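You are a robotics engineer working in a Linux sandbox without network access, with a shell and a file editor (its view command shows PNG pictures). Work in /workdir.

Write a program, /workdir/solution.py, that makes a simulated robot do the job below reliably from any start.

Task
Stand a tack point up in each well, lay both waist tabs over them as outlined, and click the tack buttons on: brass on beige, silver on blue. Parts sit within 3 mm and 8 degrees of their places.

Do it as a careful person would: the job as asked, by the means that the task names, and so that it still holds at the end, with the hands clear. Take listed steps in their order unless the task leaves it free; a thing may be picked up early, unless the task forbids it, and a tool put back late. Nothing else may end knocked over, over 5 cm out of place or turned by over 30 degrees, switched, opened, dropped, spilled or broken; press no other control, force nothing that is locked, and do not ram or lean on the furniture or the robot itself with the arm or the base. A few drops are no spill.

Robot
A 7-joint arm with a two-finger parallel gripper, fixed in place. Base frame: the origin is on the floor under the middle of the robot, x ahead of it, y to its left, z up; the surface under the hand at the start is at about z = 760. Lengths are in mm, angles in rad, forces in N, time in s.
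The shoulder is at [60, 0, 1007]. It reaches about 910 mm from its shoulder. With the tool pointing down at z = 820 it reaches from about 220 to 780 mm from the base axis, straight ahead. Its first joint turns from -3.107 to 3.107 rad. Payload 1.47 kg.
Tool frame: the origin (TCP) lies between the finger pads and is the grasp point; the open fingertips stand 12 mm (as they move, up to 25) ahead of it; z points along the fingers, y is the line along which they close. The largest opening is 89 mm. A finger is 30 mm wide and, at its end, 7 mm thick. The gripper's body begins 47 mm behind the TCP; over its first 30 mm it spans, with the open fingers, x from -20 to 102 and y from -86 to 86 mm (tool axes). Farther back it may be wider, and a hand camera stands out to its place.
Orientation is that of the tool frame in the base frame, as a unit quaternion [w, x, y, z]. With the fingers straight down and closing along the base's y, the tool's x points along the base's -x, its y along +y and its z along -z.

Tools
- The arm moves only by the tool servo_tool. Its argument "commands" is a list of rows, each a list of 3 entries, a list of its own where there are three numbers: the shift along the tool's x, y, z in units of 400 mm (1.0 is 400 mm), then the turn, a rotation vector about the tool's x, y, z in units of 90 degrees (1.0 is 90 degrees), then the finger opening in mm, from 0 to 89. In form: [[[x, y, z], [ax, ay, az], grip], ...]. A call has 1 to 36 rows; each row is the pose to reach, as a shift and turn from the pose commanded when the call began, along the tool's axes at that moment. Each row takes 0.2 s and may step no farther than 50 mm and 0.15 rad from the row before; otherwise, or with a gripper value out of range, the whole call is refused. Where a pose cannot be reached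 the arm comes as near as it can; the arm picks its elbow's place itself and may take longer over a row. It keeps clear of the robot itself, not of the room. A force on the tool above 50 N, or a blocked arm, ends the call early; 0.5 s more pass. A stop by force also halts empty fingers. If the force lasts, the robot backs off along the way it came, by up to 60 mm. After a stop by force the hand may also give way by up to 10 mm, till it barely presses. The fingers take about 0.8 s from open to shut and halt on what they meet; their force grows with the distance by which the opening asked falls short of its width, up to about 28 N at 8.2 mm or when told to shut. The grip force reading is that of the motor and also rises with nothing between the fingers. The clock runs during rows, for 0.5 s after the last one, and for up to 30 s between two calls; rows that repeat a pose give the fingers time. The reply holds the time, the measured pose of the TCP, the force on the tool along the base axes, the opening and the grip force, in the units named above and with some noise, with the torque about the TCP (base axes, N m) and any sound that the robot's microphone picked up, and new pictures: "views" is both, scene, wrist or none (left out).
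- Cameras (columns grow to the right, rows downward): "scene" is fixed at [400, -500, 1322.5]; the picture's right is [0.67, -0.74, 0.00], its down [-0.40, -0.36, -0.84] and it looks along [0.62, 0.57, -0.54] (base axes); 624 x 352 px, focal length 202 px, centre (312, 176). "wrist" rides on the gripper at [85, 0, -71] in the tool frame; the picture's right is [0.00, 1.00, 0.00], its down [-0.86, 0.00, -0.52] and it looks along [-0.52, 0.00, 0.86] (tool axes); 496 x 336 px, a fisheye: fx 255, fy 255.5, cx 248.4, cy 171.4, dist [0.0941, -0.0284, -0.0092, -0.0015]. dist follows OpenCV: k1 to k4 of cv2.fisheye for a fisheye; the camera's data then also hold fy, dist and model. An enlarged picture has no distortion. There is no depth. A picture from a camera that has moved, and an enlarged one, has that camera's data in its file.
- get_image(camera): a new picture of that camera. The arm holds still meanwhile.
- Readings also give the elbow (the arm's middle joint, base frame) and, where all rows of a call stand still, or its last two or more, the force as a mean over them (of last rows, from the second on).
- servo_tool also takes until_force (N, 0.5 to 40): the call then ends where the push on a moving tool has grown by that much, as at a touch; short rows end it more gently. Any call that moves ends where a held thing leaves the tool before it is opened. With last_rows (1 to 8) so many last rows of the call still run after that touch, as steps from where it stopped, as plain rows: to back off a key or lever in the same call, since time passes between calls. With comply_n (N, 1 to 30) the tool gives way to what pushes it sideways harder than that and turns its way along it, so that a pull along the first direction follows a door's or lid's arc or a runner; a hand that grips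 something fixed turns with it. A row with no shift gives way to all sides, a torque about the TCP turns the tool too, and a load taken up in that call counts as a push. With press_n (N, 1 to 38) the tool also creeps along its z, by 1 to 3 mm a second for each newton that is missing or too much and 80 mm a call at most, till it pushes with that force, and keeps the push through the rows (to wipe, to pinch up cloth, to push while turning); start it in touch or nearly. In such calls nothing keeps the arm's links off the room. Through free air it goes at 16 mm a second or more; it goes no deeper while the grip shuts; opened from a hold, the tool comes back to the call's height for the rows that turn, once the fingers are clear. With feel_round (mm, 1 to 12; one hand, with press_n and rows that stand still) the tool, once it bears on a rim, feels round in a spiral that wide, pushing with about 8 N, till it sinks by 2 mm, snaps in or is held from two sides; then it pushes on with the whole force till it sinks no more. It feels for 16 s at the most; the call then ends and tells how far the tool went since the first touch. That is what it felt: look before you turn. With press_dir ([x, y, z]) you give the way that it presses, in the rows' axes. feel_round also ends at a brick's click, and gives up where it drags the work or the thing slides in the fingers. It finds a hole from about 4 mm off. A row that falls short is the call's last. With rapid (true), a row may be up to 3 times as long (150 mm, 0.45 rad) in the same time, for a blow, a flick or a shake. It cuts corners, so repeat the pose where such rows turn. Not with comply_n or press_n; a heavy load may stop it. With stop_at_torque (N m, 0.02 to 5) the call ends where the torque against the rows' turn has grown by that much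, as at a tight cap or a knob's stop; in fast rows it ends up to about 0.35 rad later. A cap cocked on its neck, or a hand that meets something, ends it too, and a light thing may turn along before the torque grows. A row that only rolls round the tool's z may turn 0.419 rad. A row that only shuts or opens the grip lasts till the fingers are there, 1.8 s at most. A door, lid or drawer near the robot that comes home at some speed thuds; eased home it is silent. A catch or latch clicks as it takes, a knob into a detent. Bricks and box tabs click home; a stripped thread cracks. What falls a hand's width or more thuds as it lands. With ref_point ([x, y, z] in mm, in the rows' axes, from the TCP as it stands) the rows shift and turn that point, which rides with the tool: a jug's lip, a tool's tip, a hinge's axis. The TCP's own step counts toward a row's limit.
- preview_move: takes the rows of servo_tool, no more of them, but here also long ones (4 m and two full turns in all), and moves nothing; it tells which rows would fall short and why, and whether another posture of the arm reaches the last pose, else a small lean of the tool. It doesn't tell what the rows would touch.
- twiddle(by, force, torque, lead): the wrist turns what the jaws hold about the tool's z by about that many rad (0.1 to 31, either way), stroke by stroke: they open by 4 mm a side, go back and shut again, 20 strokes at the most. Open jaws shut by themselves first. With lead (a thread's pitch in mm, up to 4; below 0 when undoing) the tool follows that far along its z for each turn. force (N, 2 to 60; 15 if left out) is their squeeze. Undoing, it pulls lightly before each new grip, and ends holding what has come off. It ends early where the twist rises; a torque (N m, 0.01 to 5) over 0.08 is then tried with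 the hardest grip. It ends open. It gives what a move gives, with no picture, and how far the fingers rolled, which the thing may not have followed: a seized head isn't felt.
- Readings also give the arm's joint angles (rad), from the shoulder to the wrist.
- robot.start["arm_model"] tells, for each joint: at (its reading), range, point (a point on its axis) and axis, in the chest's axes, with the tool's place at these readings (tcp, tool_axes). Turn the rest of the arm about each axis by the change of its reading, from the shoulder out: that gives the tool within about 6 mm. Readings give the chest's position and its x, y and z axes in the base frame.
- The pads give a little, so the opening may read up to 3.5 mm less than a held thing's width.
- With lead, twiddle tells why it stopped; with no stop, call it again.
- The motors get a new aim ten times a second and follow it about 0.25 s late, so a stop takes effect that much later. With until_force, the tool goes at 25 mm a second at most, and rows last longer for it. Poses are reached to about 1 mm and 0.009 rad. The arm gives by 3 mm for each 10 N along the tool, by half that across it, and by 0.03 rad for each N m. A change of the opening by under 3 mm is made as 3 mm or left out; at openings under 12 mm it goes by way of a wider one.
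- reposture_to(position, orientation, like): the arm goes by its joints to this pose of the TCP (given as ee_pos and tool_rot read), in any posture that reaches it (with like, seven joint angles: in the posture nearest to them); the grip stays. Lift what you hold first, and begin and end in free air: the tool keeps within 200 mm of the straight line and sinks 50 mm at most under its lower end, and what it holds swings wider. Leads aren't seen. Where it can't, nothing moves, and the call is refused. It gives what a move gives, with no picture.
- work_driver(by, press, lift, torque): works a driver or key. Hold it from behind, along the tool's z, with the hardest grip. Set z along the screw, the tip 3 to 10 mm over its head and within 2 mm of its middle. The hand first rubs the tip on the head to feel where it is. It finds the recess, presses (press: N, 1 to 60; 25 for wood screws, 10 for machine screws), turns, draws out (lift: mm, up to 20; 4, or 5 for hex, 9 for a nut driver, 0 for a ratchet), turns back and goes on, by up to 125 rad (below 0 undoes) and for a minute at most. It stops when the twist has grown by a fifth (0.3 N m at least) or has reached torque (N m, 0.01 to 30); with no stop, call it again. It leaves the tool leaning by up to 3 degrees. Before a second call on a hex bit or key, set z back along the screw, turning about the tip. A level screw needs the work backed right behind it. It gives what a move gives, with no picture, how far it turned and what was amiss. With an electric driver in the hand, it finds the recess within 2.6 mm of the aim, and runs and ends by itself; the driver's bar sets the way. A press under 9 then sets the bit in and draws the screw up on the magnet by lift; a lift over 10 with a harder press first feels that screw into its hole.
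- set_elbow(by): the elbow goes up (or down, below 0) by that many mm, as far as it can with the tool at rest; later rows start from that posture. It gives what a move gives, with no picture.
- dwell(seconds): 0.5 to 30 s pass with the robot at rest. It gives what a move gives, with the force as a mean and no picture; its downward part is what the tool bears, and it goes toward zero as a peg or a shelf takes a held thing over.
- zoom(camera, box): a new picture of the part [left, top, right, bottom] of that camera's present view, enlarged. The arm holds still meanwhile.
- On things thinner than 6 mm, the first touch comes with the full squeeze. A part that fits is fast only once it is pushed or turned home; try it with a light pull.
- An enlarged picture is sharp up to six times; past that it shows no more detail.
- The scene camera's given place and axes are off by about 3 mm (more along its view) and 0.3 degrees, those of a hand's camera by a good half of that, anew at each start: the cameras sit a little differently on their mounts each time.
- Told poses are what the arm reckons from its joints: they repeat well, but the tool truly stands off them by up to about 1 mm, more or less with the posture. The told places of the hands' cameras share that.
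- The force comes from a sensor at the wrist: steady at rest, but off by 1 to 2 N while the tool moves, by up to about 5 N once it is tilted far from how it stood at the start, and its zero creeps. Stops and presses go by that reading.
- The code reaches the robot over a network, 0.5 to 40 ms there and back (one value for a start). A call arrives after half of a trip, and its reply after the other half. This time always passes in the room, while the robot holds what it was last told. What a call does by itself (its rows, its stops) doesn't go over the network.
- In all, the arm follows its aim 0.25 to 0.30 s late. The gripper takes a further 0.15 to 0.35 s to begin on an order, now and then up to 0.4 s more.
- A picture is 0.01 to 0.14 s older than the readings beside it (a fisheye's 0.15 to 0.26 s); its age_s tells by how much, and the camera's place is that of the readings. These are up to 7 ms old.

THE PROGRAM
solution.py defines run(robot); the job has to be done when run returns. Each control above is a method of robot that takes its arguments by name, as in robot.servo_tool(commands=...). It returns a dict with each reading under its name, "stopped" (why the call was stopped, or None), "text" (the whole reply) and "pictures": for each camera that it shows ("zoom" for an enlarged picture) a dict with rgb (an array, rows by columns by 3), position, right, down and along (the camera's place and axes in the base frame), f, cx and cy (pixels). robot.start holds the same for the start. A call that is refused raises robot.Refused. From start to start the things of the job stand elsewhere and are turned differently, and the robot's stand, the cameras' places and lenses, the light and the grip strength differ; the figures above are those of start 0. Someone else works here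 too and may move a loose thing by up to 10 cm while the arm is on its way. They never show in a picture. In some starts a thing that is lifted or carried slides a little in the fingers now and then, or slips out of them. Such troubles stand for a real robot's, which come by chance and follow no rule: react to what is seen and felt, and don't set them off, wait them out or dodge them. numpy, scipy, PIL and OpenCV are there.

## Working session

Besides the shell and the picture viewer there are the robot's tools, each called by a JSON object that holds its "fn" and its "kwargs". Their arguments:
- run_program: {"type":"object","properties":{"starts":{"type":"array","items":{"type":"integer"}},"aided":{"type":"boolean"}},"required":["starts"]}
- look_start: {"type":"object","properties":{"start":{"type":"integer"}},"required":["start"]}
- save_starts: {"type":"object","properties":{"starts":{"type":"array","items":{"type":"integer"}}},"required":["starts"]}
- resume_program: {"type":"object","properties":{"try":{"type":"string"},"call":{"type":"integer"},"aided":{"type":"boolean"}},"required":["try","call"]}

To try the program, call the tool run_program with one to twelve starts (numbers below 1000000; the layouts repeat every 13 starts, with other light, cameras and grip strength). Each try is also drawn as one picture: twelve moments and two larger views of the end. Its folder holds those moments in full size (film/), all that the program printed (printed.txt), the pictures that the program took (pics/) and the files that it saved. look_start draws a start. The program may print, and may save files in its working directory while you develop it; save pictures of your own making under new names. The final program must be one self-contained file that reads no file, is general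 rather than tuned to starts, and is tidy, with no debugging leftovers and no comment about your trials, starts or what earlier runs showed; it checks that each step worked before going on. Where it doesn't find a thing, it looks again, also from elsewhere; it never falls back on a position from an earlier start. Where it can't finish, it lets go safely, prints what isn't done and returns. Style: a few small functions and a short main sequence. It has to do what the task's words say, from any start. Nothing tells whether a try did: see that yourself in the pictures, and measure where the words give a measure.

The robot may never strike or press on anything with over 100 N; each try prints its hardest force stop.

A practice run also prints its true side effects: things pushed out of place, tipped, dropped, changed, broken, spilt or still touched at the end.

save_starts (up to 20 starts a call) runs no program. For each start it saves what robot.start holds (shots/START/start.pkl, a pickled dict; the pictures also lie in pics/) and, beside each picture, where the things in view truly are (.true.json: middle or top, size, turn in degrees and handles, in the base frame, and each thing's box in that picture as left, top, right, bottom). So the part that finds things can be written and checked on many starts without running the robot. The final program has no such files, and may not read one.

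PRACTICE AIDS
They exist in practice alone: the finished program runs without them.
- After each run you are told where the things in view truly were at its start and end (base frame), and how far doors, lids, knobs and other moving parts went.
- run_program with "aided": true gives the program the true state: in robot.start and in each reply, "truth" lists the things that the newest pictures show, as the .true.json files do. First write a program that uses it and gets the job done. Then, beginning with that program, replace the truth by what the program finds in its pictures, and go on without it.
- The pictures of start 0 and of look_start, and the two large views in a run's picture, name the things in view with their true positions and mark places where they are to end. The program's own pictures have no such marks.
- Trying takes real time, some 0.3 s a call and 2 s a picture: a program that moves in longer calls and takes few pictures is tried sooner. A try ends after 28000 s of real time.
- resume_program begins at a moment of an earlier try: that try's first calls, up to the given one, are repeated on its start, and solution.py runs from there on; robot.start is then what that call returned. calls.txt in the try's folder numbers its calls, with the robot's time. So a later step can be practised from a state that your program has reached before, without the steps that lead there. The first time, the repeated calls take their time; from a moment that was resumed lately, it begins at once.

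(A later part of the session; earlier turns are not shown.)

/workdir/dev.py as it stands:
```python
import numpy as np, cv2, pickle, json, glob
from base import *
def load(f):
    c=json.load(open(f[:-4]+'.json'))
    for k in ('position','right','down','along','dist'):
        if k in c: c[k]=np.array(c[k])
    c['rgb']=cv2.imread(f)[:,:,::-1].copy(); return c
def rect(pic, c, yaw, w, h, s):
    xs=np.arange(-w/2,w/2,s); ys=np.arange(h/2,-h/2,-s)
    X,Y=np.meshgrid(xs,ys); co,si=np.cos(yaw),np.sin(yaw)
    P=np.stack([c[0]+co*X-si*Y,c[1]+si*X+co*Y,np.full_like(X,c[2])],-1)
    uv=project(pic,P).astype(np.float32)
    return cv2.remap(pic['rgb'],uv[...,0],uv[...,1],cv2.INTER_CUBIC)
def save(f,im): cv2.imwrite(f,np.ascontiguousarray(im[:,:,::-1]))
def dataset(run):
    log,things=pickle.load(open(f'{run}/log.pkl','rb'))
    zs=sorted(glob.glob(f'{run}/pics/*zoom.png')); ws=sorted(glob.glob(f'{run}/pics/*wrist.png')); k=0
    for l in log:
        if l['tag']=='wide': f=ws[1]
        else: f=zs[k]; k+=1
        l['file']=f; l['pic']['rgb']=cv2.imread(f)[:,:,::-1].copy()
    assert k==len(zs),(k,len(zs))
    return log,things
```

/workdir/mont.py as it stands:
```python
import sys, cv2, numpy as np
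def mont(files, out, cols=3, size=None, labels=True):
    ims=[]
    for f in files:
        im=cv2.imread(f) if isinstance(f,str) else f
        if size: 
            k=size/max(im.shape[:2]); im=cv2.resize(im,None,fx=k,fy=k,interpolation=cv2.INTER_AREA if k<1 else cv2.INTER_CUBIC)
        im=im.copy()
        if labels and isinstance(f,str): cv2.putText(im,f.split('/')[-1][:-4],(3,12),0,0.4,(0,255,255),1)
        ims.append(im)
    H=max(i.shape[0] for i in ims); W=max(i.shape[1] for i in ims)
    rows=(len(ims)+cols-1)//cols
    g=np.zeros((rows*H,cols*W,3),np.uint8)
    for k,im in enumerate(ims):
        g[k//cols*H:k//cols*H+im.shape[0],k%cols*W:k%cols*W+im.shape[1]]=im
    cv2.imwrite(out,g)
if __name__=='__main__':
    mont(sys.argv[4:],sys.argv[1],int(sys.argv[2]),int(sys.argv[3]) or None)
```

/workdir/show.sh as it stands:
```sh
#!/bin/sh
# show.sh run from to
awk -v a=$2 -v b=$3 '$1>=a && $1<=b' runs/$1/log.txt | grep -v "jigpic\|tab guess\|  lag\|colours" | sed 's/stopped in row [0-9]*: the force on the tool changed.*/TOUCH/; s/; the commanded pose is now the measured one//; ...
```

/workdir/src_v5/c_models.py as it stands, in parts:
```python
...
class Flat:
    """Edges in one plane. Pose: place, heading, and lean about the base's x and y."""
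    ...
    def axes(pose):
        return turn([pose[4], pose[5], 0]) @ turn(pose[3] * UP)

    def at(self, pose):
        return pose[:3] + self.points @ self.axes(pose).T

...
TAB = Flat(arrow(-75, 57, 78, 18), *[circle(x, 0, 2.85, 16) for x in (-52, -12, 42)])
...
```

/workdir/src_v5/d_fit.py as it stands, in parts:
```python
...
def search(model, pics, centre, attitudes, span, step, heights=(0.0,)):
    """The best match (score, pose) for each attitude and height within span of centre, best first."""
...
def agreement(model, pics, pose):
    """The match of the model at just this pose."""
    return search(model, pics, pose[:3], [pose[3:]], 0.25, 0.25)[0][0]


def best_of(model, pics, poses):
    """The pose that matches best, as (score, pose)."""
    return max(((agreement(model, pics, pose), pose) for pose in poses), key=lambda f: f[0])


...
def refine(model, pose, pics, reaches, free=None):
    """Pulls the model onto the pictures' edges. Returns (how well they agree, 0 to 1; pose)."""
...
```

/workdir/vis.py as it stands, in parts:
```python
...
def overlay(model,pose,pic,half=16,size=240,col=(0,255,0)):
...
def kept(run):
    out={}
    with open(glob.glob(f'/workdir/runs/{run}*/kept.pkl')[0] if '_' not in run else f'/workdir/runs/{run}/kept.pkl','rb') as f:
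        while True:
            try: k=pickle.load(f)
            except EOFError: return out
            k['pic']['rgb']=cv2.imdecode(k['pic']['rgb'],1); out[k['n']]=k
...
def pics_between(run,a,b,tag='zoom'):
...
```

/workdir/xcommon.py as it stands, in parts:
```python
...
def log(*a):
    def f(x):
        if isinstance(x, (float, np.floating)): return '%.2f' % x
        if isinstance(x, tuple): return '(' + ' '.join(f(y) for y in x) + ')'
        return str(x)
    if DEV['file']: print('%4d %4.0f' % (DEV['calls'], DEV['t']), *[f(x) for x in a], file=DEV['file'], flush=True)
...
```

```bash
cd /workdir
python3 - <<'E'
import glob,re,numpy as np
P=[];C=[];J=[];A=[]
for f in sorted(glob.glob('runs/0[2-4]*/log.txt')):
    step=''
    for l in open(f):
        w=l.split()
        if '=====' in l: step=l.split('=====')[1].strip()
        if len(w)>5 and w[2]=='upright' and w[3]=='8':
            d=np.array(l.split('[')[1].split(']')[0].split(),float)
            P.append((float(w[5]),np.hypot(*d[:2]),f[5:-8],w[0],step))
        if len(w)>3 and w[2]=='covered': C.append((float(w[3]),f[5:-8],w[0],step))
        if len(w)>4 and w[2]=='jig' and w[3]=='anew': A.append((float(w[4]),f[5:-8],w[0],step))
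        elif len(w)>4 and w[2]=='jig': J.append((float(w[3]),f[5:-8],w[0],step))
print(len(P)); [print(p) for p in sorted(P)[:22]]
print('far',[(round(p[1],1),)+p[2:] for p in sorted(P,key=lambda p:-p[1])[:12]])
print(len(C)); [print(p) for p in sorted(C)[:12]]
print(len(A)); [print(p) for p in sorted(A)]
print(len(J)); print(np.percentile([j[0] for j in J if 'button' in j[3]],[0,1,5,25,50]))
E
```

```text
422
(0.24, np.float64(5.815909215247432), '029_start56', '349', 'the blue tab')
(0.51, np.float64(5.792969877359972), '023_start46', '611', 'the beige tab')
(0.59, np.float64(0.2906888370749726), '028_start62', '42', 'the beige tab')
(0.6, np.float64(1.0089598604503551), '048_start81', '464', 'the beige tab')
(0.62, np.float64(0.4522167621838005), '040_start75', '375', 'the beige tab')
(0.62, np.float64(1.0720541031123383), '034_start68', '646', 'the beige tab')
(0.63, np.float64(0.51478150704935), '035_start72', '427', 'the beige tab')
(0.64, np.float64(0.3538361202590827), '023_start49', '453', 'the beige tab')
(0.64, np.float64(0.7180529228406496), '020_start45', '448', 'the beige tab')
(0.64, np.float64(0.8205485969764374), '034_start65', '492', 'the beige tab')
(0.66, np.float64(0.20024984394500786), '048_start78', '403', 'the beige tab')
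(0.66, np.float64(0.33241540277189324), '035_start71', '439', 'the beige tab')
(0.66, np.float64(0.5440588203494178), '023_start40', '353', 'the beige tab')
(0.66, np.float64(0.5608921464952064), '036_start83', '411', 'the beige tab')
(0.67, np.float64(0.36891733491393436), '027_start52', '107', 'the beige tab')
(0.67, np.float64(0.8900561780022652), '023_start43', '561', 'brass button 3')
(0.68, np.float64(0.08944271909999159), '040_start76', '787', 'the beige tab')
(0.68, np.float64(0.17088007490635063), '034_start64', '501', 'brass button 2')
(0.68, np.float64(0.3671511950137164), '023_start43', '511', 'brass button 2')
(0.69, np.float64(0.21470910553583888), '035_start67', '610', 'brass button 2')
(0.69, np.float64(0.4604345773288535), '023_start43', '463', 'brass button 1')
(0.69, np.float64(0.5755866572463263), '035_start69', '461', 'brass button 1')
far [(np.float64(5.8), '029_start56', '349', 'the blue tab'), (np.float64(5.8), '023_start46', '611', 'the beige tab'), (np.float64(5.6), '023_start48', '610', 'brass button 1'), (np.float64(2.9), '033_start56', '5', ''), (np.float64(1.9), '020_start41', '690', 'silver button 2'), (np.float64(1.9), '023_start48', '943', 'silver button 3'), (np.float64(1.7), '036_start86', '843', 'silver button 3'), (np.float64(1.6), '033_start56', '4', ''), (np.float64(1.6), '033_start56', '6', ''), (np.float64(1.6), '040_start76', '895', 'the blue tab'), (np.float64(1.6), '023_start48', '836', 'silver button 1'), (np.float64(1.5), '048_start77', '882', 'brass button 3')]
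101
(0.02, '040_start76', '408', 'the beige tab')
(0.6, '048_start79', '394', 'the blue tab')
(0.61, '034_start65', '538', 'the blue tab')
(0.61, '036_start86', '417', 'the blue tab')
(0.61, '038_start8', '459', 'the blue tab')
(0.61, '040_start76', '926', 'brass button 1')
(0.61, '048_start80', '404', 'the blue tab')
(0.62, '029_start56', '348', 'the blue tab')
(0.62, '035_start66', '505', 'the blue tab')
(0.62, '035_start66', '751', 'silver button 1')
(0.62, '048_start78', '449', 'the blue tab')
(0.62, '048_start79', '642', 'silver button 1')
28
(0.33, '025_start53', '418', 'the blue tab')
(0.33, '025_start53', '485', 'the blue tab')
(0.34, '034_start64', '384', 'the blue tab')
(0.54, '048_start81', '701', 'silver button 1')
(0.69, '023_start46', '1163', 'silver button 3')
(0.7, '023_start40', '747', 'silver button 3')
(0.72, '033_start56', '101', '')
(0.77, '020_start50', '1228', 'silver button 3')
(0.79, '023_start46', '1128', 'silver button 3')
(0.81, '023_start46', '1210', 'the last check of silver button 1')
(0.82, '020_start50', '1270', 'the last check of silver button 1')
(0.82, '023_start40', '795', 'the last check of brass button 3')
(0.82, '023_start43', '754', 'the last check of silver button 1')
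(0.82, '023_start48', '912', 'silver button 3')
(0.82, '034_start65', '859', 'the last check of silver button 1')
(0.83, '020_start41', '608', 'silver button 1')
(0.83, '023_start43', '636', 'silver button 2')
(0.84, '034_start68', '1025', 'the last check of silver button 1')
(0.85, '020_start45', '854', 'silver button 3')
(0.85, '023_start44', '954', 'the last check of silver button 1')
(0.85, '034_start68', '1037', 'the last check of silver button 2')
(0.85, '034_start68', '1049', 'the last check of silver button 3')
(0.85, '034_start68', '955', 'silver button 3')
(0.86, '020_start47', '463', 'tack 3 of the blue row')
(0.88, '035_start72', '38', 'tack 1 of the beige row')
(0.9, '033_start56', '18', '')
(0.92, '024_start56', '35', 'tack 1 of the beige row')
(0.93, '035_start70', '35', 'tack 1 of the beige row')
1650
[0.46 0.61 0.64 0.72 0.83]
```

```bash
cd /workdir; ./show.sh 048_start77 540 745 | grep -vE "  lower|shut|near|grasp|spot| jig 0" | cut -c1-130 | head -70
```

```text
 541 851 lower [-0.33 0.01 0.33] TOUCH
 548 858 upright 15 -inf 0.85 [-0.27 0.16 0. ] #45
 548 858 lean 0.29
 548 858 ===== the beige tab
 554 866 tabs beige (0.84 [234.13 445.35] [0.07 0.08]) (0.50 [312.53 459.35] [0.13 0.1 ]) (0.85 [285.93 490.15] [0.13 0.14]) (0.93
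 564 881 tab 0.81 [180.16 595.79 776. ] [28.72 5.64 2.73] 
 572 900 lower [0.65 0.16 0.12] 
 578 910 upright 15 -inf 0.83 [0.9 0.49 0. ] #46
 579 910 upright 15 -inf 0.89 [1.14 0.43 0. ] #47
 580 910 upright 15 -inf 0.88 [0.98 0.54 0. ] #48
 581 910 tab in hand 0.70 [2.9 -0.09 19.22] [2.1 0.78 18.13] [-6.34 -0.29 0.29] 
 581 910 put back [177.09 594.1 795.26]
 587 923 lower [0.6 0.6 2.04] TOUCH
 594 932 upright 15 -inf 0.84 [-0.04 0.19 0. ] #51
 594 932 lean 0.39
 598 934 upright 15 -inf 0.82 [0.38 -0.04 0. ] #53
 598 934 lean 0.38
 602 937 upright 15 -inf 0.83 [0.25 -0.07 0. ] #55
 602 937 lean 0.34
 608 945 tabs beige (0.49 [244.96 433.2 ] [0.18 0.16]) (0.81 [233.76 444.4 ] [0.12 0.08]) (0.46 [312.16 458.4 ] [0.14 0.1 ]) (0.46
 618 960 tab 0.86 [180.3 594.93 776.43] [28.07 0.99 0.16] 
 626 980 lower [0.15 -0.14 -0.47] 
 632 990 upright 15 -inf 0.82 [0.9 0.12 0. ] #56
 633 990 upright 15 -inf 0.89 [1.13 0.04 0. ] #57
 634 990 upright 15 -inf 0.88 [0.94 0.09 0. ] #58
 635 990 tab in hand 0.71 [3.4 -0.27 18.8 ] [2.43 0.93 18.59] [-1.2 -0.14 0.46] 
 641 1001 lower [0.35 -0.12 2.38] TOUCH
 642 1002 rest [0.45 -0.02 2.38] [0.1, -0.5, 2.4] 36.00 
 646 1007 covered 1.08 #60
 647 1007 upright 8 -inf 0.79 [1.54 -0.13 0. ] #61
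 648 1007 upright 8 -inf 0.81 [1.43 0.12 0. ] #62
 649 1007 upright 8 -inf 0.71 [1.31 0.08 0. ] #63
 649 1007 ===== the blue tab
 655 1016 tabs blue (0.52 [135.76 657.2 ] [-0.41 -0.29]) (0.83 [144.16 662.8 ] [-0.46 -0.3 ])
 665 1030 tab 0.94 [145.18 658.83 776.37] [28.86 3.89 2.03] 
 673 1052 lower [0.53 0.18 -0.06] 
 679 1061 upright 15 -inf 0.74 [0.6 0.64 0. ] #64
 680 1061 upright 15 -inf 0.77 [0.44 0.62 0. ] #65
 681 1061 upright 15 -inf 0.82 [0.19 0.39 0. ] #66
 682 1061 tab in hand 0.57 [2.96 -0.07 19.2 ] [-0.07 -0.94 23.53] [-12.36 -0.36 0.31] 
 682 1061 put back [142.11 657.14 795.62]
 688 1078 lower [0.3 0.3 1.48] TOUCH
 695 1087 upright 15 -inf 0.84 [-0.05 0.43 0. ] #69
 695 1087 lean 0.21
 699 1090 upright 15 -inf 0.87 [-0.13 0.39 0. ] #71
 699 1090 lean 0.25
 703 1093 upright 15 -inf 0.86 [-0.34 0.16 0. ] #73
 703 1093 lean 0.39
 709 1101 tabs blue (0.50 [135.9 656.68] [-0.44 -0.3 ]) (0.83 [144.3 662.28] [-0.47 -0.31])
 719 1116 tab 0.95 [145.69 658.53 776.36] [28.75 1.95 0.99] 
 727 1138 lower [-0.05 0.25 -0. ] 
 733 1148 upright 15 -inf 0.73 [0.44 1.22 0. ] #74
 734 1148 upright 15 -inf 0.74 [0.28 1.23 0. ] #75
 735 1148 upright 15 -inf 0.83 [0.08 0.99 0. ] #76
 736 1148 tab in hand 0.68 [3.37 0.25 19.26] [2.58 1.06 18.83] [-2.34 0.29 0.07] 
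 742 1160 lower [-0.17 0.03 2.51] TOUCH
 743 1161 rest [-0.07 0.13 2.41] [0.5, -0.7, 2.9] 36.00 
```

```bash
cd /workdir; cat > t_lv.py <<'E'
from vis import *
import os
rows=[]
for f in sorted(glob.glob('runs/0[2-4]*/log.txt')):
    run=f.split('/')[1]
    if not os.path.exists(f'runs/{run}/kept.pkl') or not any(' cal [' in l for l in open(f)): continue
    for l in open(f):
        w=l.split()
        if len(w)>4 and w[2]=='tab' and w[3][0]=='0':
            a=[np.array(x.split(']')[0].split(),float) for x in l.split('[')[1:3]]
            pose=np.r_[a[0],np.radians(a[1])]
            lean=np.degrees(np.linalg.norm(pose[4:]))
            if lean<1.3: rows.append(lean); continue
            n=int(w[0]); pics=pics_between(run,n-9,n)[-3:]
            if len(pics)<2: print(run,n,'nopics'); continue
            s=agreement(TAB,pics,pose)
            lv=refine(TAB,np.r_[pose[:4],0,0],pics,(1.5,1,0.6,0.6),free=[0,1,2,3])[1]
            print(run,n,len(pics),'lean %.1f'%lean,'z %.1f'%pose[2],'score %.2f level %.2f'%(s,agreement(TAB,pics,lv)),lv[:3]-pose[:3])
print(len(rows))
E
timeout 500 python3 t_lv.py
```

```text
020_start41 350 2 lean 4.9 z 775.9 score 0.14 level 0.19 [-4.8  -4.03 20.3 ]
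023_start43 346 2 lean 9.5 z 775.7 score 0.13 level 0.13 [0.07 1.06 0.39]
023_start46 627 2 lean 6.1 z 778.6 score 0.04 level 0.11 [-1.1  -0.68 -1.69]
024_start52 930 2 lean 7.8 z 776.5 score 0.25 level 0.25 [-0.57  0.3   0.44]
024_start52 940 3 lean 9.5 z 782.3 score 0.12 level 0.13 [ 0.43 -0.05  0.37]
024_start52 953 nopics
024_start52 963 3 lean 10.3 z 783.5 score 0.00 level 0.01 [-1.   -1.11  0.52]
024_start52 976 nopics
024_start52 986 3 lean 9.4 z 783.0 score 0.00 level 0.00 [ 1.97  2.53 -0.24]
024_start52 999 3 lean 8.0 z 775.5 score 0.35 level 0.32 [-0.49  0.72 -2.43]
024_start52 1009 2 lean 4.0 z 784.4 score 0.67 level 0.70 [-0.21  0.07 -0.31]
024_start52 1022 3 lean 8.3 z 776.2 score 0.34 level 0.34 [-0.39  0.75 -2.72]
024_start52 1032 2 lean 9.3 z 783.2 score 0.70 level 0.70 [-0.28  0.15  1.46]
024_start53 393 3 lean 7.1 z 776.2 score 0.00 level 0.00 [0. 0. 0.]
024_start53 526 3 lean 2.1 z 777.1 score 0.00 level 0.00 [ 1.34 -2.67  3.61]
024_start53 539 2 lean 2.7 z 777.4 score 0.00 level 0.00 [-0.7  -0.47 -0.21]
024_start53 552 nopics
024_start53 565 3 lean 3.1 z 777.9 score -0.01 level -0.01 [ 0.39  1.55 -0.15]
024_start53 578 3 lean 3.1 z 777.5 score 0.38 level 0.35 [0.39 0.25 0.18]
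024_start56 530 3 lean 9.0 z 776.2 score 0.00 level 0.00 [0. 0. 0.]
024_start56 577 nopics
024_start56 587 3 lean 7.1 z 782.3 score -0.01 level 0.01 [-0.   -0.27  0.97]
024_start56 600 2 lean 9.8 z 776.3 score 0.01 level 0.02 [-0.54 -0.7   0.07]
024_start56 610 nopics
024_start56 623 nopics
024_start56 633 3 lean 7.9 z 781.6 score 0.28 level 0.19 [-0.05  0.14 -0.16]
024_start56 646 2 lean 9.9 z 776.1 score 0.25 level 0.28 [-0.57  0.65 -1.39]
024_start56 656 3 lean 8.0 z 781.6 score 0.29 level 0.19 [ 0.22  0.06 -0.16]
024_start56 669 2 lean 8.9 z 776.0 score 0.27 level 0.24 [-0.13 -0.07  0.68]
024_start56 679 3 lean 7.9 z 781.9 score 0.29 level 0.19 [ 0.01  0.17 -0.39]
024_start62 765 2 lean 5.0 z 779.7 score 0.03 level 0.01 [1.13 0.13 1.14]
024_start62 791 2 lean 5.8 z 779.7 score -0.00 level -0.00 [-0.09 -0.16  1.12]
024_start62 817 2 lean 5.4 z 779.3 score 0.02 level 0.01 [0.02 0.37 0.18]
024_start62 827 3 lean 5.6 z 778.9 score 0.37 level 0.27 [ 0.14 -0.02 -0.12]
024_start62 840 nopics
024_start62 866 nopics
024_start62 892 3 lean 6.3 z 779.3 score 0.66 level 0.37 [ 0.59 -0.19  0.5 ]
034_start68 607 3 lean 7.8 z 775.8 score 0.05 level 0.07 [-2.66 11.31 22.01]
035_start69 343 2 lean 10.7 z 772.1 score 0.00 level 0.00 [0. 0. 0.]
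036_start82 335 3 lean 4.5 z 775.8 score 0.00 level 0.00 [ 0.28  0.28 -0.13]
036_start82 391 3 lean 3.2 z 775.8 score 0.84 level 0.87 [ 0.54  0.11 -0.2 ]
036_start83 430 3 lean 3.4 z 775.8 score 0.92 level 0.94 [0.23 0.21 1.06]
038_start8 376 3 lean 17.3 z 773.3 score -0.00 level -0.00 [0. 0. 0.]
038_start8 432 3 lean 1.5 z 775.8 score 0.58 level 0.56 [ 0.33 -0.66  0.95]
040_start75 337 3 lean 8.0 z 775.7 score 0.00 level 0.00 [0. 0. 0.]
040_start76 424 nopics
040_start76 434 2 lean 23.3 z 784.3 score -0.01 level -0.02 [-0.3   3.42 -2.15]
048_start77 564 3 lean 6.3 z 776.0 score 0.00 level 0.00 [0. 0. 0.]
048_start77 665 2 lean 4.4 z 776.4 score 0.00 level 0.00 [0. 0. 0.]
048_start77 719 2 lean 2.2 z 776.4 score 0.93 level 0.91 [-0.32  0.05 -0.02]
70
```

```bash
cd /workdir; ls runs/048_start77/pics | head -5; ls runs/048_start77/pics | tail -3; grep -c "zoom\|get_image" runs/048_start77/calls.txt; cat > t_lv.py <<'E'
from vis import *
import os
rows=[]
def picno(run,call):
    return sum(('zoom' in l or 'get_image' in l) for l in open(f'runs/{run}/calls.txt') if l.split()[0].isdigit() and int(l.split()[0])<=call)
for f in sorted(glob.glob('runs/0[2-4]*/log.txt')):
    run=f.split('/')[1]
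    if not os.path.exists(f'runs/{run}/kept.pkl') or not any(' cal [' in l for l in open(f)) or run[:3]=='024': continue
    for l in open(f):
        w=l.split()
        if len(w)>4 and w[2]=='tab' and w[3][0]=='0':
            a=[np.array(x.split(']')[0].split(),float) for x in l.split('[')[1:3]]
            pose=np.r_[a[0],np.radians(a[1])]
            lean=np.degrees(np.linalg.norm(pose[4:]))
            if lean<1.3: rows.append(lean); continue
            n=picno(run,int(w[0])); pics=pics_between(run,n-2,n)
            if len(pics)<2: print(run,n,'nopics'); continue
            s=agreement(TAB,pics,pose)
            lv=refine(TAB,np.r_[pose[:4],0,0],pics,(1.5,1,0.6,0.6),free=[0,1,2,3])[1]
            print(run,w[0],len(pics),'lean %.1f'%lean,'z %.1f'%pose[2],w[3],'score %.2f level %.2f'%(s,agreement(TAB,pics,lv)),lv[:3]-pose[:3])
print(len(rows))
E
timeout 500 python3 t_lv.py
```

```text
000_scene.json
000_scene.png
000_wrist.json
000_wrist.png
005_wrist.json
995_zoom.png
996_zoom.json
996_zoom.png
329
020_start41 103 nopics
023_start43 103 nopics
023_start46 162 nopics
034_start68 175 nopics
035_start69 104 nopics
036_start82 100 nopics
036_start82 116 nopics
036_start83 123 nopics
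038_start8 110 nopics
038_start8 126 nopics
040_start75 102 nopics
040_start76 112 nopics
040_start76 115 nopics
048_start77 141 nopics
048_start77 169 nopics
048_start77 184 nopics
63
```

```bash
cd /workdir; ls runs/048_start77/pics | grep -E "^5[56].*png" | tr '\n' ' '; sed -n 552,566p runs/048_start77/calls.txt | tr '\n' ';'; grep -E " tab 0| tabs | cal " runs/048_start77/log.txt | cut -c1-120
```

```text
550_zoom.png 551_zoom.png 559_zoom.png 560_zoom.png 563_zoom.png 564_zoom.png 569_zoom.png 552 864.4 s reposture_to;553 865.9 s dwell;554 865.9 s get_image;555 869.0 s servo_tool;556 871.6 s reposture_to;557 873.1 s dwell;558 873.1 s zoom;559 875.5 s reposture_to;560 877.0 s dwell;561 877.0 s zoom;562 879.7 s reposture_to;563 881.2 s dwell;564 881.2 s zoom;565 888.8 s servo_tool;566 890.4 s reposture_to;  24   41 cal [ 2.35  0.2  -2.67] [-0.04 -0.09  0.27] [260.77 465.35 773.83   2.28] 0.10 773.84
 554  866 tabs beige (0.84 [234.13 445.35] [0.07 0.08]) (0.50 [312.53 459.35] [0.13 0.1 ]) (0.85 [285.93 490.15] [0.13 0
 564  881 tab 0.81 [180.16 595.79 776.  ] [28.72  5.64  2.73] 
 608  945 tabs beige (0.49 [244.96 433.2 ] [0.18 0.16]) (0.81 [233.76 444.4 ] [0.12 0.08]) (0.46 [312.16 458.4 ] [0.14 0
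 618  960 tab 0.86 [180.3  594.93 776.43] [28.07  0.99  0.16] 
 655 1016 tabs blue (0.52 [135.76 657.2 ] [-0.41 -0.29]) (0.83 [144.16 662.8 ] [-0.46 -0.3 ])
 665 1030 tab 0.94 [145.18 658.83 776.37] [28.86  3.89  2.03] 
 709 1101 tabs blue (0.50 [135.9  656.68] [-0.44 -0.3 ]) (0.83 [144.3  662.28] [-0.47 -0.31])
 719 1116 tab 0.95 [145.69 658.53 776.36] [28.75  1.95  0.99] 
```

```bash
cd /workdir; cat > t_lv.py <<'E'
from vis import *
import os
rows=[]
for f in sorted(glob.glob('runs/0[2-4]*/log.txt')):
    run=f.split('/')[1]
    if not os.path.exists(f'runs/{run}/kept.pkl') or not any(' cal [' in l for l in open(f)) or run[:3]=='024': continue
    cams=None
    for l in open(f):
        w=l.split()
        if len(w)>4 and w[2]=='tab' and w[3][0]=='0':
            a=[np.array(x.split(']')[0].split(),float) for x in l.split('[')[1:3]]
            pose=np.r_[a[0],np.radians(a[1])]
            lean=np.degrees(np.linalg.norm(pose[4:]))
            if lean<1.3: rows.append(lean); continue
            if cams is None: cams={int(g.split('/')[-1].split('_')[0]):json.load(open(g)) for g in glob.glob(f'runs/{run}/pics/*_zoom.json')}
            c=int(w[0])
            ns=[n for n,k in sorted(cams.items()) if c-45<n<c+8 and np.linalg.norm(np.cross(pose[:3]-k['position'],k['along']))<25 and 260<np.linalg.norm(pose[:3]-k['position'])<420]
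            best=None
            for i in range(len(ns)-1):
                g=[n for n in ns[i:i+3] if n-ns[i]<9]
                pics=[p for n in g for p in pics_between(run,n,n)]
                s=agreement(TAB,pics,pose)
                if len(g)>1 and (best is None or abs(s-float(w[3]))-.02*len(g)<best[0]): best=abs(s-float(w[3]))-.02*len(g),s,pics,g
            if not best: print(run,c,'none'); continue
            _,s,pics,g=best
            lv=refine(TAB,np.r_[pose[:4],0,0],pics,(1.5,1,0.6,0.6),free=[0,1,2,3])[1]
            again=refine(TAB,lv,pics,(1,0.6,0.6))[1]
            print(run,w[0],g,'lean %.1f'%lean,'z %.1f'%pose[2],w[3],'score %.2f level %.2f'%(s,agreement(TAB,pics,lv)),lv[:3]-pose[:3],'again %.2f'%agreement(TAB,pics,again),np.degrees(again[4:]))
print(len(rows))
E
timeout 550 python3 t_lv.py
```

```text
020_start41 350 none
023_start43 346 none
023_start46 627 none
034_start68 607 none
035_start69 343 none
036_start82 335 none
036_start82 391 none
036_start83 430 none
038_start8 376 none
038_start8 432 none
040_start75 337 none
040_start76 424 none
040_start76 434 none
048_start77 564 none
048_start77 665 none
048_start77 719 [716, 719, 722] lean 2.2 z 776.4 0.95 score 0.94 level 0.92 [-0.63  0.23 -0.49] again 0.92 [-0.03  0.56]
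63
```

```bash
cd /workdir; sed -i 's/if c-45<n<c+8 and /if /' t_lv.py; timeout 550 python3 t_lv.py
```

```text
020_start41 350 [387, 390, 393] lean 4.9 z 775.9 0.67 score 0.39 level 0.38 [0.09 0.21 0.99] again 0.39 [0.1  0.15]
023_start43 346 [383, 386, 389] lean 9.5 z 775.7 0.64 score 0.42 level 0.28 [-0.11 -0.31 -0.86] again 0.41 [-6.39  6.58]
023_start46 627 [679, 683, 686] lean 6.1 z 778.6 0.68 score 0.70 level 0.74 [-0.2   0.17 -1.63] again 0.74 [-0.14  0.5 ]
034_start68 607 [660, 663, 666] lean 7.8 z 775.8 0.40 score 0.40 level 0.41 [ 0.86 -0.67  2.11] again 0.43 [-0.33  0.48]
035_start69 343 [381, 384, 387] lean 10.7 z 772.1 0.41 score 0.41 level 0.35 [0.63 0.6  0.86] again 0.35 [-0.34  0.06]
036_start82 335 [373, 376, 379] lean 4.5 z 775.8 0.44 score 0.44 level 0.38 [0.3  0.   1.73] again 0.38 [-0.12  0.03]
036_start82 391 [432, 435, 438] lean 3.2 z 775.8 0.93 score 0.93 level 0.94 [-0.01  0.04 -0.1 ] again 0.93 [0.87 0.84]
036_start83 430 [472, 477, 480] lean 3.4 z 775.8 0.94 score 0.94 level 0.94 [0.03 0.16 0.81] again 0.93 [0.13 0.08]
038_start8 376 [417, 421, 424] lean 17.3 z 773.3 0.45 score 0.45 level 0.41 [ 0.2   0.23 -0.13] again 0.39 [-1.51  1.69]
038_start8 432 [476, 479, 482] lean 1.5 z 775.8 0.94 score 0.94 level 0.92 [0.1  0.08 0.51] again 0.92 [ 0.08 -0.12]
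040_start75 337 [374, 377, 380] lean 8.0 z 775.7 0.40 score 0.40 level 0.33 [-0.02 -0.01 -0.22] again 0.35 [-1.14  0.9 ]
040_start76 424 [467, 470, 473] lean 4.9 z 776.1 0.46 score 0.46 level 0.43 [ 0.32 -0.    1.4 ] again 0.42 [-1.03 -0.04]
040_start76 434 [478, 481, 484] lean 23.3 z 784.3 0.90 score 0.90 level 0.65 [-0.07 -0.44 -0.41] again 0.65 [ 0.86 -0.03]
048_start77 564 [612, 615, 618] lean 6.3 z 776.0 0.81 score 0.81 level 0.78 [-0.   -0.11 -0.72] again 0.78 [0.78 0.9 ]
048_start77 665 [716, 719, 722] lean 4.4 z 776.4 0.94 score 0.94 level 0.92 [-0.06  0.13  0.78] again 0.92 [ 0.54 -0.12]
048_start77 719 [771, 774, 777] lean 2.2 z 776.4 0.95 score 0.95 level 0.95 [0.   0.08 0.21] again 0.94 [ 0.63 -0.04]
63
```

```bash
cd /workdir; python3 - <<'E'
import glob,numpy as np
np.set_printoptions(suppress=True,precision=2,linewidth=170)
Z=[];H=[]
for f in sorted(glob.glob('runs/0[2-4]*/log.txt')):
    jz=None
    for l in open(f):
        w=l.split()
        if len(w)>3 and w[2]=='cal': jz=float(w[-1])
        if jz and len(w)>4 and w[2]=='tab' and w[3][0]=='0' and float(w[3])>0.75:
            a=[np.array(x.split(']')[0].split(),float) for x in l.split('[')[1:3]]
            if np.hypot(*a[1][1:])<7 and '024' not in f: Z.append(a[0][2]-jz)
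        if ' tab in hand' in l:
            a=[np.array(x.split(']')[0].split(),float) for x in l.split('[')[1:4]]
            H.append([float(w[5]),a[0][2],a[1][2],*a[2][:2],int(f[5:8]),int(f.split('start')[1].split('/')[0])])
print(np.sort(Z)); H=np.array(H); print(len(H)); print(H[(abs(H[:,2]-H[:,1])>1.5)|(abs(H[:,3])>2.5)]); print(np.percentile(H[:,2]-H[:,1],[5,25,50,75,95]))
E
```

```text
[1.56 1.82 2.06 2.16 2.16 2.39 2.44 2.45 2.45 2.52 2.53 2.59 2.6  2.62 2.64 2.7  2.7  2.72 2.75 2.78 2.8  2.81 2.81 2.83 2.84 2.85 2.87 2.88 2.93 2.93 2.95 2.95 2.96
 2.98 3.01 3.01 3.02 3.05 3.06 3.08 3.08 3.1  3.11 3.13 3.14 3.16 3.17 3.18 3.18 3.22 3.23 3.24 3.25 3.33 3.34 3.35 3.36 3.39 3.58 3.6  3.63 3.67 3.68 3.79 3.83 3.95
 3.95 4.02]
95
[[  0.7   18.58  22.15  -0.35  -1.56  20.    41.  ]
 [  0.65  19.19  17.32  -0.54   0.03  23.    44.  ]
 [  0.6   18.69  20.9   -1.26  -0.05  24.    53.  ]
 [  0.67  15.    17.4   -0.9   -0.17  25.    53.  ]
 [  0.68  16.51  16.86  -4.03  -0.32  25.    53.  ]
 [  0.64  13.04  14.74   0.46   0.03  27.    52.  ]
 [  0.48  18.56  23.69  -0.69  -2.68  34.    68.  ]
 [  0.49  19.05  23.33  -3.44  -2.75  35.    67.  ]
 [  0.74  18.62  19.05  -3.73   0.08  36.    82.  ]
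 [  0.75  18.77  18.96  -3.51  -0.06  36.    83.  ]
 [  0.61  18.66  18.41 -24.58  -0.15  40.    76.  ]
 [  0.5   18.32  22.99  -3.31  -2.71  40.    99.  ]
 [  0.7   19.22  18.13  -6.34  -0.29  48.    77.  ]
 [  0.57  19.2   23.53 -12.36  -0.36  48.    77.  ]]
[-0.61  0.07  0.43  0.93  2.75]
```

```bash
cd /workdir; cat > t_th.py <<'E'
from vis import *
import os
S=[]
for f in sorted(glob.glob('runs/0[2-4]*/log.txt')):
    run=f.split('/')[1]
    ns=[int(l.split('#')[1]) for l in open(f) if 'tab guess' in l and '#' in l]
    if not ns or not os.path.exists(f'runs/{run}/kept.pkl'): continue
    K=kept(run)
    for n in ns: S.append((run,K[n]))
pickle.dump(S,open('thand.pkl','wb')); print(len(S))
E
python3 t_th.py; cat > t_th2.py <<'E'
from vis import *
S=pickle.load(open('thand.pkl','rb'))
def desc(pose,g,R): return np.r_[(pose[:3]-g[:3])@R, np.degrees(Rotation.from_matrix(R.T@Flat.axes(pose)@Flat.axes(g).T@R).as_rotvec())].round(1)
for run,k in S:
    g=k['data'][0]; pic=k['pic']
    qa,a=refine(TAB,g,[pic],(4,3,2,1.5,1,0.6)); qb,b=refine(TAB,g,[pic],(1.5,1,0.6,0.6))
    if np.abs(TAB.at(a)-TAB.at(b)).max()>0.8 or qa<0.55:
        print(run,k['call'],'%.2f %.2f'%(qa,agreement(TAB,[pic],a)),desc(a,g,k['R']),'| %.2f %.2f'%(qb,agreement(TAB,[pic],b)),desc(b,g,k['R']))
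E
python3 t_th2.py
```

```text
95
023_start43 420 0.76 0.90 [-1.  -0.7 -0.3 -0.4  0.1 -0. ] | 0.64 0.75 [ 0.2 -0.3 -0.8  6.  -0.1 -0. ]
023_start44 431 0.65 0.85 [ 0.1 -1.1 -1.8 -0.4  0.   0.1] | 0.36 0.42 [-0.7 -0.4  1.1  0.1 -1.   0.3]
023_start46 673 0.66 0.85 [ 0.1  1.6  1.3 -0.8 -0.   0.2] | 0.40 0.50 [ 1.   0.8 -1.3 -1.3  1.7 -0.6]
023_start48 452 0.70 0.86 [-0.2  0.8  0.6 -0.4  0.1 -0.3] | 0.68 0.86 [ 0.1  0.7  0.1  0.   0.4 -0.3]
025_start53 362 0.69 0.87 [-2.3  0.4  2.3 -1.1 -0.1  0.2] | 0.62 0.77 [-0.7  0.2  0.9 -5.3  0.3  0.2]
028_start62 32 0.64 0.81 [-0.7 -1.3  0.5 -0.2 -0.1 -0.1] | 0.52 0.78 [-0.3 -1.   0.4 -0.1 -0.2  0.3]
028_start62 78 0.74 0.90 [ 0.  -1.2  0.7 -0.   0.2  0.4] | 0.50 0.59 [ 0.4 -0.   0.2 -0.5  0.4 -1. ]
029_start56 42 0.67 0.85 [-1.3  1.3  1.1 -0.9  0.2  0.2] | 0.54 0.65 [ 0.4  0.9 -1.  -2.2  1.2 -0.2]
029_start56 144 0.68 0.85 [-0.8  1.8  1.1 -0.3  0.2 -0.3] | 0.30 0.25 [ 1.3 -0.3 -1.  -0.1  1.2  0.7]
029_start56 283 0.75 0.90 [-1.   1.1  1.1 -0.6 -0.8  0.2] | 0.60 0.71 [ 0.8  0.6 -1.1 -3.2  0.5 -0.1]
029_start56 338 0.74 0.90 [-1.3  1.2  0.4  0.1 -0.1  0.4] | 0.54 0.74 [ 0.8  0.6 -1.4 -0.3  0.4 -0.3]
029_start56 681 0.75 0.90 [-1.4  0.9  0.3  0.1  0.   0.2] | 0.58 0.79 [ 0.1  0.5 -1.1 -0.5  0.5 -0.2]
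034_start64 336 0.68 0.85 [ 1.6 -0.7  0.1 -0.9  0.1  0.1] | 0.55 0.59 [ 0.2 -0.6  0.4 -0.5  0.5  0.1]
034_start64 407 0.66 0.75 [ 1.6 -0.4 -0.2  0.3  0.2  0.3] | 0.54 0.42 [ 0.  -0.2 -0.2  2.9  0.   0.3]
034_start68 635 0.67 0.83 [ 0.8  1.   0.9 -0.4  0.2  0. ] | 0.51 0.60 [ 0.4  0.6  0.2 -6.6  0.8 -0. ]
034_start68 682 0.50 0.62 [-0.9  0.4  5.1 -0.7 -2.7 -0.7] | 0.50 0.44 [-0.5 -0.7  2.1  0.3 -0.5  0.1]
035_start67 466 0.62 0.83 [ 1.   0.9  0.2 -1.3 -0.   0.5] | 0.40 0.57 [ 0.7  0.5 -0.6 -2.2  0.9 -0. ]
035_start67 512 0.50 0.65 [-1.  -0.2  4.1 -3.1 -2.6 -0.5] | 0.49 0.66 [-0.   0.3  0.7 -0.7  0.1 -0.2]
040_start74 417 0.62 0.85 [ 0.1 -0.9  1.3 -0.6 -0.1 -0.4] | 0.41 0.71 [ 0.7 -0.3  0.  -0.4  0.6  0.2]
040_start75 364 0.67 0.86 [ 2.2  0.5  0.6 -0.5 -0.2 -0.1] | 0.44 0.27 [-0.2  0.1 -0.1 -4.9  0.8 -0.2]
040_start75 410 0.73 0.89 [ 1.5  0.9  1.1  0.5 -0.4 -0. ] | 0.58 0.55 [ 0.9  0.5 -0.7  0.2  1.3 -0.4]
040_start76 825 0.62 0.64 [ -0.2  -1.4   0.  -24.2  -0.1   0.1] | 0.36 0.51 [ 0.6  0.  -0.9 -0.5  0.2 -0.3]
040_start99 348 0.65 0.84 [ 1.6  1.1  0.2 -1.2  0.   0.5] | 0.38 0.51 [-0.3  0.2  1.  -1.8  0.3 -0.5]
040_start99 394 0.50 0.66 [-0.8  0.3  4.7 -3.1 -2.7 -0.4] | 0.47 0.58 [-0.2  0.5  0.7 -1.   0.7 -0.5]
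048_start77 581 0.70 0.87 [-0.8  0.9 -1.1 -6.3 -0.3  0.3] | 0.42 0.44 [ 0.7  0.5 -0.9 -2.2 -0.1 -0.4]
048_start77 635 0.70 0.88 [-1.   1.2 -0.2 -1.2 -0.1  0.5] | 0.48 0.73 [ 0.   0.8 -0.9 -1.5 -0.  -0.1]
048_start77 682 0.58 0.50 [ -3.   -0.9   4.5 -11.9  -0.5   0.3] | 0.48 0.69 [ 0.1  0.7 -1.5 -0.8  0.8 -0.1]
048_start78 438 0.70 0.87 [ 1.1  0.4  0.9 -0.  -0.3  0. ] | 0.65 0.73 [-0.2  0.4  1.3 -0.2 -0.1  0. ]
048_start79 336 0.67 0.88 [ 1.   0.9 -0.  -0.9 -0.1 -0.1] | 0.49 0.69 [ 1.   0.6 -1.7 -0.8  1.1 -0.4]
048_start79 383 0.70 0.89 [ 0.7  0.9  0.9 -0.4 -0.5 -0. ] | 0.60 0.87 [ 0.7  0.7  0.2 -0.7  0.1 -0.2]
048_start80 346 0.65 0.86 [ 1.5  0.9  0.1 -1.2  0.1 -0.4] | 0.53 0.72 [ 1.3  0.6 -0.9 -1.8  1.1 -0.6]
048_start80 393 0.72 0.91 [ 1.8  0.8  0.  -0.5  0.2 -0.2] | 0.65 0.66 [ 0.3  0.8  0.4 -0.6  0.7 -0.2]
```

```bash
cd /workdir; cat > t_th2.py <<'E'
from vis import *
S=pickle.load(open('thand.pkl','rb'))
def desc(pose,g,R): return np.r_[(pose[:3]-g[:3])@R, np.degrees(Rotation.from_matrix(R.T@Flat.axes(pose)@Flat.axes(g).T@R).as_rotvec())].round(1)
t=time.time(); ims=[]; sc=[]
for run,k in S:
    g=k['data'][0]; pic=k['pic']
    qa,a=refine(TAB,g,[pic],(4,3,2,1.5,1,0.6))
    found=search(TAB,[pic],g[:3],[g[3:]+[yaw,0,0] for yaw in (-0.01,0,0.01)],4,0.5,np.arange(-4,2.1,1.0))
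    sb,b=best_of(TAB,[pic],[a]+[refine(TAB,p,[pic],(1.5,1,0.6,0.6))[1] for _,p in found[:2]])
    sc.append(sb)
    if np.abs(TAB.at(a)-TAB.at(b)).max()>0.8 or sb<0.78:
        print(run,k['call'],'%.2f %.2f'%(qa,agreement(TAB,[pic],a)),desc(a,g,k['R']),'| %.2f'%sb,desc(b,g,k['R']))
        if sb<0.7: ims.append(np.hstack([overlay(TAB,q,pic,85,600)[150:450] for q in (a,b)]))
print((time.time()-t)/len(S),np.percentile(sc,[0,5,25,50]))
if ims: cv2.imwrite('v/a.png',np.vstack(ims[:4]))
E
python3 t_th2.py
```

```text
034_start64 407 0.66 0.75 [ 1.6 -0.4 -0.2  0.3  0.2  0.3] | 0.77 [ 1.5 -0.4 -0.2 -0.6  0.   0.3]
034_start68 682 0.50 0.62 [-0.9  0.4  5.1 -0.7 -2.7 -0.7] | 0.93 [ 1.3  1.4  0.2 -0.1  0.2 -0.1]
035_start67 512 0.50 0.65 [-1.  -0.2  4.1 -3.1 -2.6 -0.5] | 0.87 [ 1.3  0.8  0.1 -0.9 -0.   0.4]
040_start76 825 0.62 0.64 [ -0.2  -1.4   0.  -24.2  -0.1   0.1] | 0.90 [-0.5 -1.4  0.1 -0.3  0.   0.1]
040_start99 394 0.50 0.66 [-0.8  0.3  4.7 -3.1 -2.7 -0.4] | 0.90 [ 1.4  1.2  0.8 -0.4 -0.2  0.3]
048_start77 682 0.58 0.50 [ -3.   -0.9   4.5 -11.9  -0.5   0.3] | 0.85 [-1.1  1.  -0.4 -4.8  0.1  0.4]
0.4073317753641229 [0.77 0.81 0.85 0.88]
```

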